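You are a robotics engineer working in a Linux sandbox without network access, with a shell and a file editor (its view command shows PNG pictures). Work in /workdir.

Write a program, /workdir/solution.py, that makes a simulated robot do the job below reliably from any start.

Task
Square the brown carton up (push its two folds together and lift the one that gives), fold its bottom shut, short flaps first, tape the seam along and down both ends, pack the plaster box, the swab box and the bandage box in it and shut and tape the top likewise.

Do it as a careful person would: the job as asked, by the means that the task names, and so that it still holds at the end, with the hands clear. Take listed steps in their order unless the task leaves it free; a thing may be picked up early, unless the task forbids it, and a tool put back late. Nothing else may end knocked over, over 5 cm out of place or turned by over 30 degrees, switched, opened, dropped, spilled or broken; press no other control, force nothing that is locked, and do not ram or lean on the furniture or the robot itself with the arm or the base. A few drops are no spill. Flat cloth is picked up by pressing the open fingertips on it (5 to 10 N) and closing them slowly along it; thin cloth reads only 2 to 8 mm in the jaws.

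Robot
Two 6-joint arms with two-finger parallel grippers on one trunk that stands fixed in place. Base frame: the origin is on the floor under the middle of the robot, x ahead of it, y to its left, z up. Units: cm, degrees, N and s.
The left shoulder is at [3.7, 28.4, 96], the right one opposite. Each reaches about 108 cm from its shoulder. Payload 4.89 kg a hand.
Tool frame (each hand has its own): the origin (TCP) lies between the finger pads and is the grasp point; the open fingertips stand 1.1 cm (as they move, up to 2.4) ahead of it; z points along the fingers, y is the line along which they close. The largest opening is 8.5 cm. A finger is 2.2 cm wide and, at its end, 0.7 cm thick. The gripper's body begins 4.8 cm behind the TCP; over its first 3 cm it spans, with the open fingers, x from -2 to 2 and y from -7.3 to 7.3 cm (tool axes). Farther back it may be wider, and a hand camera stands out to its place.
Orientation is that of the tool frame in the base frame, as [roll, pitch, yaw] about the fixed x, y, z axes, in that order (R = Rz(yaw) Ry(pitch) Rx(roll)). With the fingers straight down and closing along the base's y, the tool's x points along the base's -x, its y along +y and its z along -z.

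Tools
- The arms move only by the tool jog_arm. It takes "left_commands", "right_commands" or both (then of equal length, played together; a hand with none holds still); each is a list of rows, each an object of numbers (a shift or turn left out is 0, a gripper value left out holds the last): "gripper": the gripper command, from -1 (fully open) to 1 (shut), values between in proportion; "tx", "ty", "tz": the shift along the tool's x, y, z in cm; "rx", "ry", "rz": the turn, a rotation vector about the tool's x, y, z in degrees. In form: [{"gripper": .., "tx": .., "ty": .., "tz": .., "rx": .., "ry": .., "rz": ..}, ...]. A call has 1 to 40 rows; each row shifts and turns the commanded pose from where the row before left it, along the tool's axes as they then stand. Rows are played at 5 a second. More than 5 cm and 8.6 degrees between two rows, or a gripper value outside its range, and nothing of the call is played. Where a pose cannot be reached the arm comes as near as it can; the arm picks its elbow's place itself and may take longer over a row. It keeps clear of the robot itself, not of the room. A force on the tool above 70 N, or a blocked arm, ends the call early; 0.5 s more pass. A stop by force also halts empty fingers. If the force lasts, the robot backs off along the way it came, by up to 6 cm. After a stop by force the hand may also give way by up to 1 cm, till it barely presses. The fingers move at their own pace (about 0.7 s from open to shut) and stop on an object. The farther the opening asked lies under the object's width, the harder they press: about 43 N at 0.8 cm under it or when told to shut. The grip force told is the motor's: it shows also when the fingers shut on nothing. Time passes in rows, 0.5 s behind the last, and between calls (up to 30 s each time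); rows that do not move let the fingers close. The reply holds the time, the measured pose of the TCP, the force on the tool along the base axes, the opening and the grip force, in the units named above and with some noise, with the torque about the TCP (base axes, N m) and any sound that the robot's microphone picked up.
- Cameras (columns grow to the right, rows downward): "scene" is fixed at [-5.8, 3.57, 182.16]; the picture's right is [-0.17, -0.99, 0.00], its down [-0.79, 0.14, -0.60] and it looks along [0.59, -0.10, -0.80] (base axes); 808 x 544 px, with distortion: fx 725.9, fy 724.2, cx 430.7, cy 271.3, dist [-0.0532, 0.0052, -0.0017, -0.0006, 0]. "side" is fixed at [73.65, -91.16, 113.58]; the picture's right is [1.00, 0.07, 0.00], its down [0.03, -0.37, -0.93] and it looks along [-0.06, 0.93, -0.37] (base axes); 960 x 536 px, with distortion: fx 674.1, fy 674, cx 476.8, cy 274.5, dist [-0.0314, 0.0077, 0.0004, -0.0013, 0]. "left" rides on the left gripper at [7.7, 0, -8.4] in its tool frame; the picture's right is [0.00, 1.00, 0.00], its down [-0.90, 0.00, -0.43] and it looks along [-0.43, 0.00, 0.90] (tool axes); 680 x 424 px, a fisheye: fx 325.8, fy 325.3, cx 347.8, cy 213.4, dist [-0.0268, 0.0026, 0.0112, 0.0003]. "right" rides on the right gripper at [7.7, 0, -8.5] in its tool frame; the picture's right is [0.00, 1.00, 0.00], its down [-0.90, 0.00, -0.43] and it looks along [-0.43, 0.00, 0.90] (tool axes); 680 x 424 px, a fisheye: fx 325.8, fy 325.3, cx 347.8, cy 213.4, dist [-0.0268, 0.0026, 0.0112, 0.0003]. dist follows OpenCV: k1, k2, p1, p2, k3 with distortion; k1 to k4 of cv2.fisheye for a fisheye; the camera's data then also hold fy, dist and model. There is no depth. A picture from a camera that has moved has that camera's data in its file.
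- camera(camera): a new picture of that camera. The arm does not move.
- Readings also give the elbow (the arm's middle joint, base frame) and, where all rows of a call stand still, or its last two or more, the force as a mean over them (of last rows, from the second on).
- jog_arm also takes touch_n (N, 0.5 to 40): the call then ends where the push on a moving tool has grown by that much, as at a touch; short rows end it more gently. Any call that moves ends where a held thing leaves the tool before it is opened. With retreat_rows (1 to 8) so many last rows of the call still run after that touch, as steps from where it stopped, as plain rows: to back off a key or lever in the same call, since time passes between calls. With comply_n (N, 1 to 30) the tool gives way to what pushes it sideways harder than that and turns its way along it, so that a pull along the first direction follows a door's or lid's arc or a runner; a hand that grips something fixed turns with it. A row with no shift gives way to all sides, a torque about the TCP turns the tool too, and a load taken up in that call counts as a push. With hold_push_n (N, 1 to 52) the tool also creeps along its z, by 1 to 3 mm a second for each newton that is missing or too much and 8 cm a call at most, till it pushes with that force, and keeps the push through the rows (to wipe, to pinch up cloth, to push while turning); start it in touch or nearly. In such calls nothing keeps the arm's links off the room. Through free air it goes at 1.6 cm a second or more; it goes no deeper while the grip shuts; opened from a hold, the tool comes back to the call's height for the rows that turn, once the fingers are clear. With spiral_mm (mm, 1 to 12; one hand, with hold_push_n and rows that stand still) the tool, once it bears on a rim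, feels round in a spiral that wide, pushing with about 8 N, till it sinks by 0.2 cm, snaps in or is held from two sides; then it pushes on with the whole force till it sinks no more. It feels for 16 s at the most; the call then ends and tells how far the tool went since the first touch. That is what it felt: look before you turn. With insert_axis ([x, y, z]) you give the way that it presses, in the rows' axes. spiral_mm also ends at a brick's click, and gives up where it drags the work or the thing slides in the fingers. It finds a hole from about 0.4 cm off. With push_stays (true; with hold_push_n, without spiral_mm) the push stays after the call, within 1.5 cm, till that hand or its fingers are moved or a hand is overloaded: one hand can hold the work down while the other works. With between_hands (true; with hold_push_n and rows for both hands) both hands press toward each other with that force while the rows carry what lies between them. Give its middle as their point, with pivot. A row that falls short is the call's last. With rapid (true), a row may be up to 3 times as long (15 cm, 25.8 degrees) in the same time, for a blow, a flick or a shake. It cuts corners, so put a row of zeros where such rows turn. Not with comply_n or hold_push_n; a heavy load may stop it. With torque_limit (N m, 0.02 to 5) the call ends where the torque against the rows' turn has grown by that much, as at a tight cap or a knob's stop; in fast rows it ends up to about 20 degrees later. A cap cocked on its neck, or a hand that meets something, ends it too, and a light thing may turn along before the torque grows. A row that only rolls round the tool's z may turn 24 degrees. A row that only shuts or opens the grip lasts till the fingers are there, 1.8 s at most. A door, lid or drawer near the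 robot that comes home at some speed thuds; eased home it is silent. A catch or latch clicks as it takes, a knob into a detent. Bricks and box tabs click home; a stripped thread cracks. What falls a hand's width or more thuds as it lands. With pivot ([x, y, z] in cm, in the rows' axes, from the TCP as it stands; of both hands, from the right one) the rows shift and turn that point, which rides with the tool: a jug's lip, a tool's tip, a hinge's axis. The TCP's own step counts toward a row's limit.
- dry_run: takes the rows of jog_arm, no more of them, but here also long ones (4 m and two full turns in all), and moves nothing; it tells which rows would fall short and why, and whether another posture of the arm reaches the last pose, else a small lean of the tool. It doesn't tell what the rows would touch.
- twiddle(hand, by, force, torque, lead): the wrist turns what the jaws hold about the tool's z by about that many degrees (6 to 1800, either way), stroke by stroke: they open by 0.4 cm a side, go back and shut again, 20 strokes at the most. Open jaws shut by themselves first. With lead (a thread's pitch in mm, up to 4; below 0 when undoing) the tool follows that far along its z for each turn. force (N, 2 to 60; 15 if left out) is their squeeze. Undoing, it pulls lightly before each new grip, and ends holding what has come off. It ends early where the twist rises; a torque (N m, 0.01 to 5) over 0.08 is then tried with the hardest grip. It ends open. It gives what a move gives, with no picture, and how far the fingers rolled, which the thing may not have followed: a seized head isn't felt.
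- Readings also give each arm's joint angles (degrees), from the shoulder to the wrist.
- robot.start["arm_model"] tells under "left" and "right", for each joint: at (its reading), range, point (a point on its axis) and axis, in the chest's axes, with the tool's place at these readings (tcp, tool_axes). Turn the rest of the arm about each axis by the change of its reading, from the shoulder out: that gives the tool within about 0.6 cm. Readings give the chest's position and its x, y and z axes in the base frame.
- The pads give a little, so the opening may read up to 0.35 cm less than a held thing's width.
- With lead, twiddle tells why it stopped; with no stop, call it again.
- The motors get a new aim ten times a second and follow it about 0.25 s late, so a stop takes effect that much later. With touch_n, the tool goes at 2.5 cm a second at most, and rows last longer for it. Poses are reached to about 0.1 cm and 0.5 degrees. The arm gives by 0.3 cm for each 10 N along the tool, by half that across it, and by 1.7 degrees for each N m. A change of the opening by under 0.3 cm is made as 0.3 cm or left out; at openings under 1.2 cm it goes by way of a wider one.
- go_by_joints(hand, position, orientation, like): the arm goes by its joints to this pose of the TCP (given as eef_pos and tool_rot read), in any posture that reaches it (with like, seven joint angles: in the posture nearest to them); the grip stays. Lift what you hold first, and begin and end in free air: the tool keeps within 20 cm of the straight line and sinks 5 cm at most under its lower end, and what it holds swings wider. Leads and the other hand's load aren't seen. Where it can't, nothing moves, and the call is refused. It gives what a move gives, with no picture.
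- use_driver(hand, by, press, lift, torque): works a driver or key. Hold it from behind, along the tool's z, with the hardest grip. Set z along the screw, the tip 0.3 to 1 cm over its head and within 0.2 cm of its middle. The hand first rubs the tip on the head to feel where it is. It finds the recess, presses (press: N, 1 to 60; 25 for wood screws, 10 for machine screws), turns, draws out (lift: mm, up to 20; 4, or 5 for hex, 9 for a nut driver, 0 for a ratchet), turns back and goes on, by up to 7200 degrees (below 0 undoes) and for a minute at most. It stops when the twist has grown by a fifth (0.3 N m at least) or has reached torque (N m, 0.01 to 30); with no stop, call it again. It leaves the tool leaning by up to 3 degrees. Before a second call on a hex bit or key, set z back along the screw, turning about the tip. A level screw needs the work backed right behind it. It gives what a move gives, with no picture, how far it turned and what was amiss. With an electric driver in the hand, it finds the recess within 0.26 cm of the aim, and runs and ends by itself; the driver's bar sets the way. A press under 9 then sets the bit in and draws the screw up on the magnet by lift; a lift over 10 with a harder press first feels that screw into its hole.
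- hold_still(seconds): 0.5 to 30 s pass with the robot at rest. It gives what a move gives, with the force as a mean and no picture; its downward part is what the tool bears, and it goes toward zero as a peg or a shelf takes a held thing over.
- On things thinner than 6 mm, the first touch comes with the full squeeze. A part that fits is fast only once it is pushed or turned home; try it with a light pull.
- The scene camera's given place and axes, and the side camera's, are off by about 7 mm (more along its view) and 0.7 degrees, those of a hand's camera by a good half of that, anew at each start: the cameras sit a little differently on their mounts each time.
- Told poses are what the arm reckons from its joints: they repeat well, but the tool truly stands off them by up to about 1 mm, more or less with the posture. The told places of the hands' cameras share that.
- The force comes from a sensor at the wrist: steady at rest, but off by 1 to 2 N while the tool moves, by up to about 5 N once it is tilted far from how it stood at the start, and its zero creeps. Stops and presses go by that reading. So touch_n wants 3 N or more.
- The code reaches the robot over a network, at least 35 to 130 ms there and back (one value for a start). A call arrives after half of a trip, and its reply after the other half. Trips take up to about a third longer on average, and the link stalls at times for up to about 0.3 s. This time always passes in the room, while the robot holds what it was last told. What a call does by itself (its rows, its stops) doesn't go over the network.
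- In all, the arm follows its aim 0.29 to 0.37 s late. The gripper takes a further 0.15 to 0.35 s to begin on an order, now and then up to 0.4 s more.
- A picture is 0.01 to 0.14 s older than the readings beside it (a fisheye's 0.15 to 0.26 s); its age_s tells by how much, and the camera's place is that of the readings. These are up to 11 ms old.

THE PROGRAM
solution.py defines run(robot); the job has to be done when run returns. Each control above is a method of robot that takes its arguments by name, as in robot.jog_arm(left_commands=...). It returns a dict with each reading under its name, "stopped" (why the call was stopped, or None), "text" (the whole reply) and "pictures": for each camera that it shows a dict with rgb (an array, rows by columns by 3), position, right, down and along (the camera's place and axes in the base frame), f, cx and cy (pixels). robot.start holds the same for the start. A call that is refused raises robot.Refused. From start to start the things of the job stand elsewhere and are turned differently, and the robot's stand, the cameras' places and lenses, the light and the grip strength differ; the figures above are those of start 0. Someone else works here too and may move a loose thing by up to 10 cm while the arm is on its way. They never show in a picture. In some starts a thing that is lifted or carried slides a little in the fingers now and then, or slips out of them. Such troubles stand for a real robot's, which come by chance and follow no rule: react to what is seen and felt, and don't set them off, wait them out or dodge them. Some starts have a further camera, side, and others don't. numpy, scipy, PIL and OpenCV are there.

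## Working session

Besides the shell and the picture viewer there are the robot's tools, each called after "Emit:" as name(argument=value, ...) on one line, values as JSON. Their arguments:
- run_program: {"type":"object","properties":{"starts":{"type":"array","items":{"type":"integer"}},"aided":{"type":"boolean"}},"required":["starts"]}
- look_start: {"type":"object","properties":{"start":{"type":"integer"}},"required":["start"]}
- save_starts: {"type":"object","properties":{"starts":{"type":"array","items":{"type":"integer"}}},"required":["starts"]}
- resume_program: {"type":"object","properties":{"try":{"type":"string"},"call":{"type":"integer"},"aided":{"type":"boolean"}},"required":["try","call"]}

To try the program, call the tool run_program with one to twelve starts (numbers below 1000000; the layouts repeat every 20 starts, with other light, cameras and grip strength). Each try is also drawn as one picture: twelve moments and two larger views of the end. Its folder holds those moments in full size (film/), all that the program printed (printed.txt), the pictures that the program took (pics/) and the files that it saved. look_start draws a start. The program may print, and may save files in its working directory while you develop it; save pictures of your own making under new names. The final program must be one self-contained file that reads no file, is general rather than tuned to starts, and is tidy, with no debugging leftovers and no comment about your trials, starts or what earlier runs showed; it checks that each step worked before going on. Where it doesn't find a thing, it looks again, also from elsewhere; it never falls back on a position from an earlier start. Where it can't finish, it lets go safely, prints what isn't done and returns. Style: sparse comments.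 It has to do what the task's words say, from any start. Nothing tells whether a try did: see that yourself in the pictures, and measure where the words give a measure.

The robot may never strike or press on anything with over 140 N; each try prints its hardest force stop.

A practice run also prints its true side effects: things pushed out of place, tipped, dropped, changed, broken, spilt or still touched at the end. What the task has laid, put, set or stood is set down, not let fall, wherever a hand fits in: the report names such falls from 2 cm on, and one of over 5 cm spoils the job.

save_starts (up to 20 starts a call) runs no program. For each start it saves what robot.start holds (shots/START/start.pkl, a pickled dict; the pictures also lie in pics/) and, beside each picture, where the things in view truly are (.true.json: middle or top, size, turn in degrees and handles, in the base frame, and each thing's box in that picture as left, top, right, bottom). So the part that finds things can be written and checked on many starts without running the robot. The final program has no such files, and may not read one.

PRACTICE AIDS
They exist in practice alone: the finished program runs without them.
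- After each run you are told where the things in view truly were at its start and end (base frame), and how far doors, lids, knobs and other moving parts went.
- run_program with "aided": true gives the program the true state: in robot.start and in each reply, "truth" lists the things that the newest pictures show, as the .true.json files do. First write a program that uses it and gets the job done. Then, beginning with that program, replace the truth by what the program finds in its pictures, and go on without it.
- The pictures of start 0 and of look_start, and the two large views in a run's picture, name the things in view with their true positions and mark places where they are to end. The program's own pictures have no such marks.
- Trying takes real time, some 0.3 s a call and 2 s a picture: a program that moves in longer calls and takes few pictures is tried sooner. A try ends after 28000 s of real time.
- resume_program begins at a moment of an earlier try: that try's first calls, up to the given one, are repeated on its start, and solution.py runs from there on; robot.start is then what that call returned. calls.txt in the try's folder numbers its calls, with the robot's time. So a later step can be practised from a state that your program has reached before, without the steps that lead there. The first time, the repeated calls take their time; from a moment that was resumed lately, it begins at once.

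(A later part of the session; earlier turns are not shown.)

Emit:
run_program(starts=[13,9,22,5,0,15], aided=true)

```text
start 13: the program ran to its end; ended at 716 s after 275 calls; force stops 0; side effects: none; picture: runs/042_start13/film.png
truly, at the start (base frame, cm): brown carton middle [65.0, -7.1, 72.2], turned -45.0 degrees; plaster box middle [42.1, 6.0, 73.6], turned -45.0 degrees; brown carton inside top [62.0, -10.1, 79.8], turned -45.0 degrees; swab box middle [48.8, 12.7, 73.9], turned -45.0 degrees; bandage box middle [58.8, 17.6, 73.8], turned 11.0 degrees; brown carton back bottom flap middle [69.5, -23.8, 73.1], turned to 0.0 degrees (shut 90.0, open 0.0); brown carton right bottom flap middle [72.3, -26.0, 72.4], turned to -0.0 degrees (shut 90.0, open 0.0); brown carton back wall middle [75.6, -17.7, 73.1], turned to 178.0 degrees (shut 90.0, open 0.0); brown carton right wall middle [78.1, -20.2, 72.4], turned to 2.0 degrees (shut 90.0, open 0.0); brown carton front bottom flap middle [58.9, -13.2, 72.2], turned to 0.0 degrees (shut 90.0, open 0.0); brown carton right top flap middle [83.9, -14.3, 72.4], turned to -0.0 degrees (shut 90.0, open 0.0); brown carton back top flap middle [81.7, -11.6, 73.1], turned to 0.0 degrees (shut 90.0, open 0.0); brown carton left bottom flap middle [56.7, -10.4, 72.8], turned to 0.0 degrees (shut 90.0, open 0.0); red tape gun middle [96.5, -32.9, 74.9], turned 45.0 degrees; brown carton left wall middle [62.5, -4.6, 72.8], turned to 2.0 degrees (shut 90.0, open 0.0); brown carton front top flap middle [71.1, -1.0, 72.2], turned to 0.0 degrees (shut 90.0, open 0.0)
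truly, at the end (base frame, cm): brown carton middle [67.7, -5.9, 77.0], turned -42.0 degrees; plaster box middle [66.2, -15.2, 74.3], turned -41.0 degrees; brown carton inside top [62.6, -11.7, 72.8], turned -42.0 degrees; swab box middle [58.8, -8.7, 74.6], turned -41.0 degrees; bandage box middle [65.8, -14.7, 77.7], turned -42.0 degrees; brown carton right top flap middle [68.2, -16.8, 81.4], turned to 90.0 degrees (shut 90.0, open 0.0); brown carton left top flap middle [57.4, -6.9, 81.4], turned to 90.0 degrees (shut 90.0, open 0.0); brown carton left wall middle [54.4, -4.4, 77.0], turned to 88.1 degrees (shut 90.0, open 0.0); brown carton right wall middle [71.2, -19.2, 77.0], turned to 88.1 degrees (shut 90.0, open 0.0); brown carton back top flap middle [60.4, -14.9, 81.8], turned to 90.1 degrees (shut 90.0, open 0.0); brown carton front top flap middle [65.2, -8.8, 81.8], turned to 90.3 degrees (shut 90.0, open 0.0); brown carton left bottom flap middle [57.4, -6.8, 72.5], turned to 89.7 degrees (shut 90.0, open 0.0); brown carton back wall middle [57.9, -17.7, 77.0], turned to 91.9 degrees (shut 90.0, open 0.0); brown carton right bottom flap middle [68.2, -16.8, 72.5], turned to 89.7 degrees (shut 90.0, open 0.0); red tape gun middle [96.3, -32.8, 74.9], turned 45.0 degrees; brown carton back bottom flap middle [60.4, -14.9, 72.2], turned to 90.0 degrees (shut 90.0, open 0.0)
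truly, parts that move: brown carton back bottom flap turns from 90 (shut) to 0 (open) degrees: 0 at the start, -1.5 to 90.3 on the way, 90 at the end; brown carton right bottom flap turns from 90 (shut) to 0 (open) degrees: -0 at the start, -0 to 93.3 on the way, 89.7 at the end; brown carton back wall turns from 90 (shut) to 0 (open) degrees: 178 at the start, 45.5 to 178 on the way, 91.9 at the end; brown carton right wall turns from 90 (shut) to 0 (open) degrees: 2 at the start, 2 to 134.5 on the way, 88.1 at the end; brown carton front bottom flap turns from 90 (shut) to 0 (open) degrees: 0 at the start, -1.4 to 90.6 on the way, 90 at the end; brown carton right top flap turns from 90 (shut) to 0 (open) degrees: -0 at the start, -0 to 96.3 on the way, 90 at the end; brown carton back top flap turns from 90 (shut) to 0 (open) degrees: 0 at the start, -39.1 to 90.5 on the way, 90.1 at the end; brown carton left bottom flap turns from 90 (shut) to 0 (open) degrees: 0 at the start, 0 to 101.3 on the way, 89.7 at the end
done 715.4

start 9: the program ran to its end; ended at 250 s after 95 calls; force stops 0; side effects: carton back bottom is still touched; carton gun is still touched; picture: runs/042_start9/film.png
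truly, at the start (base frame, cm): brown carton middle [75.0, -13.7, 72.2], turned -35.0 degrees; plaster box middle [48.2, 4.8, 73.6], turned -97.0 degrees; brown carton inside top [72.6, -17.2, 79.8], turned -35.0 degrees; swab box middle [58.9, 9.9, 73.9], turned -44.0 degrees; bandage box middle [69.1, 14.5, 73.8], turned -7.0 degrees; brown carton left bottom flap middle [67.4, -18.4, 72.8], turned to 0.0 degrees (shut 90.0, open 0.0); brown carton front bottom flap middle [70.0, -20.8, 72.2], turned to 0.0 degrees (shut 90.0, open 0.0); brown carton back bottom flap middle [82.3, -29.4, 73.1], turned to 0.0 degrees (shut 90.0, open 0.0); brown carton left wall middle [72.1, -11.7, 72.8], turned to 2.0 degrees (shut 90.0, open 0.0); brown carton right bottom flap middle [85.4, -31.1, 72.4], turned to -0.0 degrees (shut 90.0, open 0.0); brown carton back wall middle [87.2, -22.3, 73.1], turned to 178.0 degrees (shut 90.0, open 0.0); brown carton left top flap middle [76.9, -5.0, 72.8], turned to 0.0 degrees (shut 90.0, open 0.0); brown carton right wall middle [90.1, -24.4, 72.4], turned to 2.0 degrees (shut 90.0, open 0.0); brown carton front top flap middle [80.0, -6.7, 72.2], turned to 0.0 degrees (shut 90.0, open 0.0)
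truly, at the end (base frame, cm): brown carton middle [68.1, -20.7, 84.4], turned -45.0 degrees; plaster box middle [48.2, 4.8, 73.6], turned -97.0 degrees; brown carton inside top [73.5, -15.2, 88.5], turned -45.0 degrees; swab box middle [58.9, 9.9, 73.9], turned -44.0 degrees; bandage box middle [69.1, 14.5, 73.8], turned -7.0 degrees; brown carton back bottom flap middle [76.1, -12.4, 89.1], turned to 90.2 degrees (shut 90.0, open 0.0); red tape gun middle [56.3, 3.9, 103.1], turned -54.0 degrees; brown carton back wall middle [78.8, -9.7, 84.3], turned to 89.5 degrees (shut 90.0, open 0.0); brown carton left bottom flap middle [68.2, -10.0, 88.8], turned to 89.9 degrees (shut 90.0, open 0.0); brown carton front bottom flap middle [70.8, -18.0, 89.2], turned to 90.2 degrees (shut 90.0, open 0.0); brown carton left wall middle [65.5, -7.3, 84.3], turned to 90.5 degrees (shut 90.0, open 0.0); brown carton right bottom flap middle [78.7, -20.4, 88.8], turned to 89.9 degrees (shut 90.0, open 0.0); brown carton back top flap middle [78.2, -10.2, 75.7], turned to 10.6 degrees (shut 90.0, open 0.0); brown carton left top flap middle [65.4, -7.4, 76.1], turned to -0.0 degrees (shut 90.0, open 0.0); brown carton right wall middle [81.4, -23.0, 84.3], turned to 90.5 degrees (shut 90.0, open 0.0); brown carton front top flap middle [68.0, -20.8, 75.8], turned to -1.5 degrees (shut 90.0, open 0.0)
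truly, parts that move: brown carton left bottom flap turns from 90 (shut) to 0 (open) degrees: 0 at the start, 0 to 97.8 on the way, 89.9 at the end; brown carton front bottom flap turns from 90 (shut) to 0 (open) degrees: 0 at the start, -1.4 to 90.6 on the way, 90.2 at the end; brown carton back bottom flap turns from 90 (shut) to 0 (open) degrees: 0 at the start, -1.5 to 90.3 on the way, 90.2 at the end; brown carton left wall turns from 90 (shut) to 0 (open) degrees: 2 at the start, 2 to 134.6 on the way, 90.5 at the end; brown carton right bottom flap turns from 90 (shut) to 0 (open) degrees: -0 at the start, -0 to 96 on the way, 89.9 at the end; brown carton back wall turns from 90 (shut) to 0 (open) degrees: 178 at the start, 45.4 to 178 on the way, 89.5 at the end; brown carton left top flap turns from 90 (shut) to 0 (open) degrees: 0 at the start, 0 to 0 on the way, -0 at the end; brown carton right wall turns from 90 (shut) to 0 (open) degrees: 2 at the start, 2 to 134.6 on the way, 90.5 at the end
FAILED 249.1 capped out of reach

start 22: the program ran to its end; ended at 707 s after 263 calls; force stops 0; side effects: none; picture: runs/042_start22/film.png
truly, at the start (base frame, cm): brown carton middle [65.0, -7.1, 72.2], turned -45.0 degrees; plaster box middle [43.1, 3.3, 73.6], turned -44.0 degrees; brown carton inside top [62.0, -10.1, 79.8], turned -45.0 degrees; swab box middle [52.0, 8.6, 73.9], turned 107.0 degrees; bandage box middle [60.0, 17.1, 73.8], turned -28.0 degrees; brown carton back bottom flap middle [69.5, -23.8, 73.1], turned to 0.0 degrees (shut 90.0, open 0.0); brown carton right bottom flap middle [72.3, -26.0, 72.4], turned to -0.0 degrees (shut 90.0, open 0.0); brown carton back wall middle [75.6, -17.7, 73.1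], turned to 178.0 degrees (shut 90.0, open 0.0); brown carton front bottom flap middle [58.9, -13.2, 72.2], turned to 0.0 degrees (shut 90.0, open 0.0); brown carton right wall middle [78.1, -20.2, 72.4], turned to 2.0 degrees (shut 90.0, open 0.0); brown carton left bottom flap middle [56.7, -10.4, 72.8], turned to 0.0 degrees (shut 90.0, open 0.0); brown carton left top flap middle [68.4, 1.2, 72.8], turned to 0.0 degrees (shut 90.0, open 0.0); brown carton left wall middle [62.5, -4.6, 72.8], turned to 2.0 degrees (shut 90.0, open 0.0); brown carton back top flap middle [81.7, -11.6, 73.1], turned to 0.0 degrees (shut 90.0, open 0.0); brown carton right top flap middle [83.9, -14.3, 72.4], turned to -0.0 degrees (shut 90.0, open 0.0); brown carton front top flap middle [71.1, -1.0, 72.2], turned to 0.0 degrees (shut 90.0, open 0.0)
truly, at the end (base frame, cm): brown carton middle [68.9, -6.0, 77.0], turned -40.0 degrees; plaster box middle [67.7, -15.2, 74.3], turned -40.0 degrees; brown carton inside top [63.9, -11.8, 72.8], turned -40.0 degrees; swab box middle [60.3, -8.9, 74.6], turned -40.0 degrees; bandage box middle [67.4, -14.8, 77.7], turned -41.0 degrees; brown carton right top flap middle [69.6, -16.8, 81.4], turned to 90.0 degrees (shut 90.0, open 0.0); brown carton left top flap middle [58.5, -7.1, 81.4], turned to 90.0 degrees (shut 90.0, open 0.0); brown carton left wall middle [55.6, -4.7, 77.0], turned to 88.2 degrees (shut 90.0, open 0.0); brown carton right wall middle [72.6, -19.2, 77.0], turned to 88.2 degrees (shut 90.0, open 0.0); brown carton back top flap middle [61.8, -15.0, 81.8], turned to 90.1 degrees (shut 90.0, open 0.0); brown carton front top flap middle [66.4, -8.9, 81.8], turned to 90.3 degrees (shut 90.0, open 0.0); brown carton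 back wall middle [59.3, -17.9, 77.0], turned to 91.8 degrees (shut 90.0, open 0.0); brown carton left bottom flap middle [58.5, -7.1, 72.5], turned to 89.7 degrees (shut 90.0, open 0.0); brown carton right bottom flap middle [69.6, -16.8, 72.5], turned to 89.7 degrees (shut 90.0, open 0.0); brown carton back bottom flap middle [61.7, -15.0, 72.2], turned to 89.9 degrees (shut 90.0, open 0.0); red tape gun middle [96.7, -32.2, 74.9], turned 45.0 degrees
truly, parts that move: brown carton back bottom flap turns from 90 (shut) to 0 (open) degrees: 0 at the start, -1.7 to 90.3 on the way, 89.9 at the end; brown carton right bottom flap turns from 90 (shut) to 0 (open) degrees: -0 at the start, -0 to 93 on the way, 89.7 at the end; brown carton back wall turns from 90 (shut) to 0 (open) degrees: 178 at the start, 45.4 to 178 on the way, 91.8 at the end; brown carton front bottom flap turns from 90 (shut) to 0 (open) degrees: 0 at the start, -1.4 to 90.6 on the way, 90 at the end; brown carton right wall turns from 90 (shut) to 0 (open) degrees: 2 at the start, 2 to 134.6 on the way, 88.2 at the end; brown carton left bottom flap turns from 90 (shut) to 0 (open) degrees: 0 at the start, 0 to 100.7 on the way, 89.7 at the end; brown carton left top flap turns from 90 (shut) to 0 (open) degrees: 0 at the start, 0 to 96.9 on the way, 90 at the end; brown carton left wall turns from 90 (shut) to 0 (open) degrees: 2 at the start, 2 to 134.6 on the way, 88.2 at the end
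done 706.8

start 5: the program ran to its end; ended at 215 s after 86 calls; force stops 0; side effects: none; picture: runs/042_start5/film.png
truly, at the start (base frame, cm): brown carton middle [75.4, -16.9, 72.2], turned -51.0 degrees; plaster box middle [46.4, -1.4, 73.6], turned -30.0 degrees; brown carton inside top [72.2, -19.6, 79.8], turned -51.0 degrees; swab box middle [61.1, 2.8, 73.9], turned 30.0 degrees; bandage box middle [60.0, 15.3, 73.8], turned 141.0 degrees; brown carton back bottom flap middle [78.3, -34.0, 73.1], turned to 0.0 degrees (shut 90.0, open 0.0); brown carton front bottom flap middle [68.8, -22.4, 72.2], turned to 0.0 degrees (shut 90.0, open 0.0); brown carton right bottom flap middle [80.8, -36.4, 72.4], turned to -0.0 degrees (shut 90.0, open 0.0); brown carton left bottom flap middle [66.8, -19.4, 72.8], turned to 0.0 degrees (shut 90.0, open 0.0); brown carton back wall middle [85.0, -28.5, 73.1], turned to 178.0 degrees (shut 90.0, open 0.0); brown carton right wall middle [87.2, -31.2, 72.4], turned to 2.0 degrees (shut 90.0, open 0.0); brown carton left wall middle [73.2, -14.2, 72.8], turned to 2.0 degrees (shut 90.0, open 0.0); brown carton back top flap middle [91.6, -23.0, 73.1], turned to 0.0 degrees (shut 90.0, open 0.0); brown carton right top flap middle [93.6, -26.0, 72.4], turned to -0.0 degrees (shut 90.0, open 0.0); brown carton front top flap middle [82.1, -11.4, 72.2], turned to 0.0 degrees (shut 90.0, open 0.0); brown carton left top flap middle [79.6, -9.0, 72.8], turned to 0.0 degrees (shut 90.0, open 0.0)
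truly, at the end (base frame, cm): brown carton middle [69.2, -10.0, 72.2], turned -50.0 degrees; plaster box middle [46.4, -1.4, 73.6], turned -30.0 degrees; brown carton inside top [66.0, -12.7, 79.8], turned -50.0 degrees; swab box middle [61.1, 2.8, 73.9], turned 30.0 degrees; bandage box middle [60.0, 15.3, 73.8], turned 141.0 degrees; brown carton left wall middle [66.8, -7.1, 74.6], turned to 16.1 degrees (shut 90.0, open 0.0); brown carton left bottom flap middle [60.4, -12.4, 74.6], turned to 0.0 degrees (shut 90.0, open 0.0); brown carton left top flap middle [73.1, -1.8, 74.6], turned to 0.0 degrees (shut 90.0, open 0.0); brown carton back wall middle [78.4, -21.1, 76.7], turned to 163.9 degrees (shut 90.0, open 0.0); brown carton back bottom flap middle [71.8, -26.7, 76.7], turned to 0.0 degrees (shut 90.0, open 0.0); brown carton front bottom flap middle [62.6, -15.6, 72.2], turned to 0.3 degrees (shut 90.0, open 0.0); brown carton right bottom flap middle [74.6, -29.4, 74.3], turned to -0.0 degrees (shut 90.0, open 0.0); brown carton back top flap middle [85.1, -15.6, 76.7], turned to 0.0 degrees (shut 90.0, open 0.0); brown carton front top flap middle [75.9, -4.5, 72.2], turned to 0.0 degrees (shut 90.0, open 0.0); brown carton right wall middle [80.9, -24.1, 74.3], turned to 16.1 degrees (shut 90.0, open 0.0); carton leaflet middle [93.3, -1.8, 85.3], turned -45.0 degrees
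truly, parts that move: brown carton back bottom flap turns from 90 (shut) to 0 (open) degrees: 0 at the start, 0 to 0 on the way, 0 at the end; brown carton front bottom flap turns from 90 (shut) to 0 (open) degrees: 0 at the start, 0 to 0.3 on the way, 0.3 at the end; brown carton right bottom flap turns from 90 (shut) to 0 (open) degrees: -0 at the start, -0 to -0 on the way, -0 at the end; brown carton left bottom flap turns from 90 (shut) to 0 (open) degrees: 0 at the start, 0 to 0 on the way, 0 at the end; brown carton back wall turns from 90 (shut) to 0 (open) degrees: 178 at the start, 90.7 to 178 on the way, 163.9 at the end; brown carton right wall turns from 90 (shut) to 0 (open) degrees: 2 at the start, 2 to 89.3 on the way, 16.1 at the end; brown carton left wall turns from 90 (shut) to 0 (open) degrees: 2 at the start, 2 to 89.3 on the way, 16.1 at the end; brown carton back top flap turns from 90 (shut) to 0 (open) degrees: 0 at the start, 0 to 0 on the way, 0 at the end
FAILED 210.2 tube the carton does not turn over

start 0: the program ran to its end; ended at 591 s after 218 calls; force stops 0; side effects: none; picture: runs/042_start0/film.png
truly, at the start (base frame, cm): brown carton middle [72.1, -14.2, 72.2], turned -45.0 degrees; plaster box middle [44.4, -0.7, 73.6], turned 177.0 degrees; brown carton inside top [69.1, -17.1, 79.8], turned -45.0 degrees; swab box middle [53.0, 6.9, 73.9], turned -32.0 degrees; bandage box middle [67.6, 12.2, 73.8], turned -40.0 degrees; brown carton back bottom flap middle [76.6, -30.9, 73.1], turned to 0.0 degrees (shut 90.0, open 0.0); brown carton right bottom flap middle [79.3, -33.1, 72.4], turned to -0.0 degrees (shut 90.0, open 0.0); brown carton front bottom flap middle [66.0, -20.3, 72.2],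 turned to 0.0 degrees (shut 90.0, open 0.0); brown carton back wall middle [82.7, -24.8, 73.1], turned to 178.0 degrees (shut 90.0, open 0.0); brown carton left bottom flap middle [63.8, -17.5, 72.8], turned to 0.0 degrees (shut 90.0, open 0.0); brown carton right wall middle [85.2, -27.3, 72.4], turned to 2.0 degrees (shut 90.0, open 0.0); brown carton left wall middle [69.6, -11.7, 72.8], turned to 2.0 degrees (shut 90.0, open 0.0); brown carton back top flap middle [88.8, -18.7, 73.1], turned to 0.0 degrees (shut 90.0, open 0.0); brown carton right top flap middle [91.0, -21.4, 72.4], turned to -0.0 degrees (shut 90.0, open 0.0); brown carton front top flap middle [78.2, -8.1, 72.2], turned to 0.0 degrees (shut 90.0, open 0.0); brown carton left top flap middle [75.4, -5.9, 72.8], turned to 0.0 degrees (shut 90.0, open 0.0)
truly, at the end (base frame, cm): brown carton middle [75.0, -12.8, 77.0], turned -45.0 degrees; plaster box middle [73.2, -21.6, 74.3], turned 136.0 degrees; brown carton inside top [69.6, -18.3, 72.8], turned -45.0 degrees; swab box middle [66.3, -14.9, 74.6], turned 134.0 degrees; bandage box middle [72.9, -21.5, 77.7], turned -45.0 degrees; brown carton left top flap middle [64.5, -13.1, 81.4], turned to 89.9 degrees (shut 90.0, open 0.0); brown carton right top flap middle [74.9, -23.6, 81.4], turned to 89.9 degrees (shut 90.0, open 0.0); brown carton left wall middle [61.7, -10.5, 77.0], turned to 88.8 degrees (shut 90.0, open 0.0); brown carton back top flap middle [67.1, -21.2, 81.8], turned to 90.1 degrees (shut 90.0, open 0.0); brown carton right wall middle [77.6, -26.3, 77.0], turned to 88.8 degrees (shut 90.0, open 0.0); brown carton front top flap middle [72.3, -15.5, 81.8], turned to 90.2 degrees (shut 90.0, open 0.0); brown carton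 back wall middle [64.4, -23.9, 77.0], turned to 91.2 degrees (shut 90.0, open 0.0); brown carton left bottom flap middle [64.5, -13.2, 72.6], turned to 89.7 degrees (shut 90.0, open 0.0); brown carton right bottom flap middle [74.9, -23.6, 72.6], turned to 89.7 degrees (shut 90.0, open 0.0); brown carton back bottom flap middle [67.0, -21.2, 72.2], turned to 89.9 degrees (shut 90.0, open 0.0); brown carton front bottom flap middle [72.3, -15.5, 72.2], turned to 89.9 degrees (shut 90.0, open 0.0)
truly, parts that move: brown carton back bottom flap turns from 90 (shut) to 0 (open) degrees: 0 at the start, -4.6 to 90.3 on the way, 89.9 at the end; brown carton right bottom flap turns from 90 (shut) to 0 (open) degrees: -0 at the start, -0 to 93.4 on the way, 89.7 at the end; brown carton front bottom flap turns from 90 (shut) to 0 (open) degrees: 0 at the start, -1.5 to 90.6 on the way, 89.9 at the end; brown carton back wall turns from 90 (shut) to 0 (open) degrees: 178 at the start, 45.6 to 178 on the way, 91.2 at the end; brown carton left bottom flap turns from 90 (shut) to 0 (open) degrees: 0 at the start, 0 to 100.4 on the way, 89.7 at the end; brown carton right wall turns from 90 (shut) to 0 (open) degrees: 2 at the start, 2 to 134.4 on the way, 88.8 at the end; brown carton left wall turns from 90 (shut) to 0 (open) degrees: 2 at the start, 2 to 134.4 on the way, 88.8 at the end; brown carton back top flap turns from 90 (shut) to 0 (open) degrees: 0 at the start, -39.5 to 90.5 on the way, 90.1 at the end
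done 591.0

start 15: the program ran to its end; ended at 862 s after 343 calls; force stops 0; side effects: carton front top is still touched; carton gun is still touched; picture: runs/042_start15/film.png
truly, at the start (base frame, cm): brown carton middle [77.5, -16.9, 72.2], turned -53.0 degrees; plaster box middle [51.9, 0.7, 73.6], turned 175.0 degrees; brown carton inside top [74.2, -19.5, 79.8], turned -53.0 degrees; swab box middle [56.8, 11.8, 73.9], turned -46.0 degrees; bandage box middle [69.6, 14.1, 73.8], turned 120.0 degrees; brown carton left bottom flap middle [68.8, -19.1, 72.8], turned to 0.0 degrees (shut 90.0, open 0.0); brown carton front bottom flap middle [70.6, -22.2, 72.2], turned to 0.0 degrees (shut 90.0, open 0.0); brown carton back bottom flap middle [79.7, -34.1, 73.1], turned to 0.0 degrees (shut 90.0, open 0.0); brown carton left wall middle [75.4, -14.1, 72.8], turned to 2.0 degrees (shut 90.0, open 0.0); brown carton right bottom flap middle [82.1, -36.7, 72.4], turned to -0.0 degrees (shut 90.0, open 0.0); brown carton back wall middle [86.6, -28.9, 73.1], turned to 178.0 degrees (shut 90.0, open 0.0); brown carton right wall middle [88.7, -31.7, 72.4], turned to 2.0 degrees (shut 90.0, open 0.0); brown carton left top flap middle [82.0, -9.2, 72.8], turned to 0.0 degrees (shut 90.0, open 0.0); brown carton front top flap middle [84.4, -11.7, 72.2], turned to 0.0 degrees (shut 90.0, open 0.0); brown carton back top flap middle [93.4, -23.7, 73.1], turned to 0.0 degrees (shut 90.0, open 0.0)
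truly, at the end (base frame, cm): brown carton middle [75.3, -18.1, 77.0], turned -69.0 degrees; plaster box middle [70.2, -25.3, 74.3], turned 111.0 degrees; brown carton inside top [68.2, -20.9, 72.8], turned -69.0 degrees; swab box middle [66.5, -15.6, 74.6], turned -69.0 degrees; bandage box middle [70.0, -24.9, 77.7], turned 111.0 degrees; brown carton front top flap middle [71.8, -19.5, 81.8], turned to 90.3 degrees (shut 90.0, open 0.0); brown carton left top flap middle [65.5, -14.0, 81.4], turned to 90.0 degrees (shut 90.0, open 0.0); red tape gun middle [60.3, -6.0, 96.9], turned -71.0 degrees; brown carton back top flap middle [64.6, -22.2, 81.8], turned to 90.3 degrees (shut 90.0, open 0.0); brown carton left wall middle [64.1, -10.5, 77.0], turned to 90.1 degrees (shut 90.0, open 0.0); brown carton right top flap middle [70.9, -27.7, 81.4], turned to 90.0 degrees (shut 90.0, open 0.0); brown carton front bottom flap middle [71.8, -19.5, 72.2], turned to 90.0 degrees (shut 90.0, open 0.0); brown carton left bottom flap middle [65.5, -14.0, 72.5], turned to 89.7 degrees (shut 90.0, open 0.0); brown carton back wall middle [61.0, -23.6, 77.0], turned to 89.9 degrees (shut 90.0, open 0.0); brown carton back bottom flap middle [64.6, -22.3, 72.2], turned to 90.0 degrees (shut 90.0, open 0.0); brown carton right bottom flap middle [70.9, -27.7, 72.5], turned to 89.7 degrees (shut 90.0, open 0.0)
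truly, parts that move: brown carton left bottom flap turns from 90 (shut) to 0 (open) degrees: 0 at the start, 0 to 99.8 on the way, 89.7 at the end; brown carton front bottom flap turns from 90 (shut) to 0 (open) degrees: 0 at the start, -1 to 90.6 on the way, 90 at the end; brown carton back bottom flap turns from 90 (shut) to 0 (open) degrees: 0 at the start, -1.5 to 90.3 on the way, 90 at the end; brown carton left wall turns from 90 (shut) to 0 (open) degrees: 2 at the start, 2 to 134.4 on the way, 90.1 at the end; brown carton right bottom flap turns from 90 (shut) to 0 (open) degrees: -0 at the start, -0 to 97.7 on the way, 89.7 at the end; brown carton back wall turns from 90 (shut) to 0 (open) degrees: 178 at the start, 45.7 to 178 on the way, 89.9 at the end; brown carton right wall turns from 90 (shut) to 0 (open) degrees: 2 at the start, 2 to 134.4 on the way, 90.1 at the end; brown carton left top flap turns from 90 (shut) to 0 (open) degrees: 0 at the start, 0 to 96.1 on the way, 90 at the end
FAILED 862.0 shut out of reach
```

```bash
cd /workdir; ls; wc -l src/*.py
```

```text
dev
mk.sh
pics
runs
shots
solution.py
src
start0
v
  355 src/core.py
   80 src/dev.py
  363 src/eyes.py
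    2 src/lay.py
  757 src/steps.py
   11 src/t1.py
   23 src/t2.py
   46 src/t3.py
   12 src/t4.py
   11 src/t5.py
   22 src/t6.py
 1682 total
```

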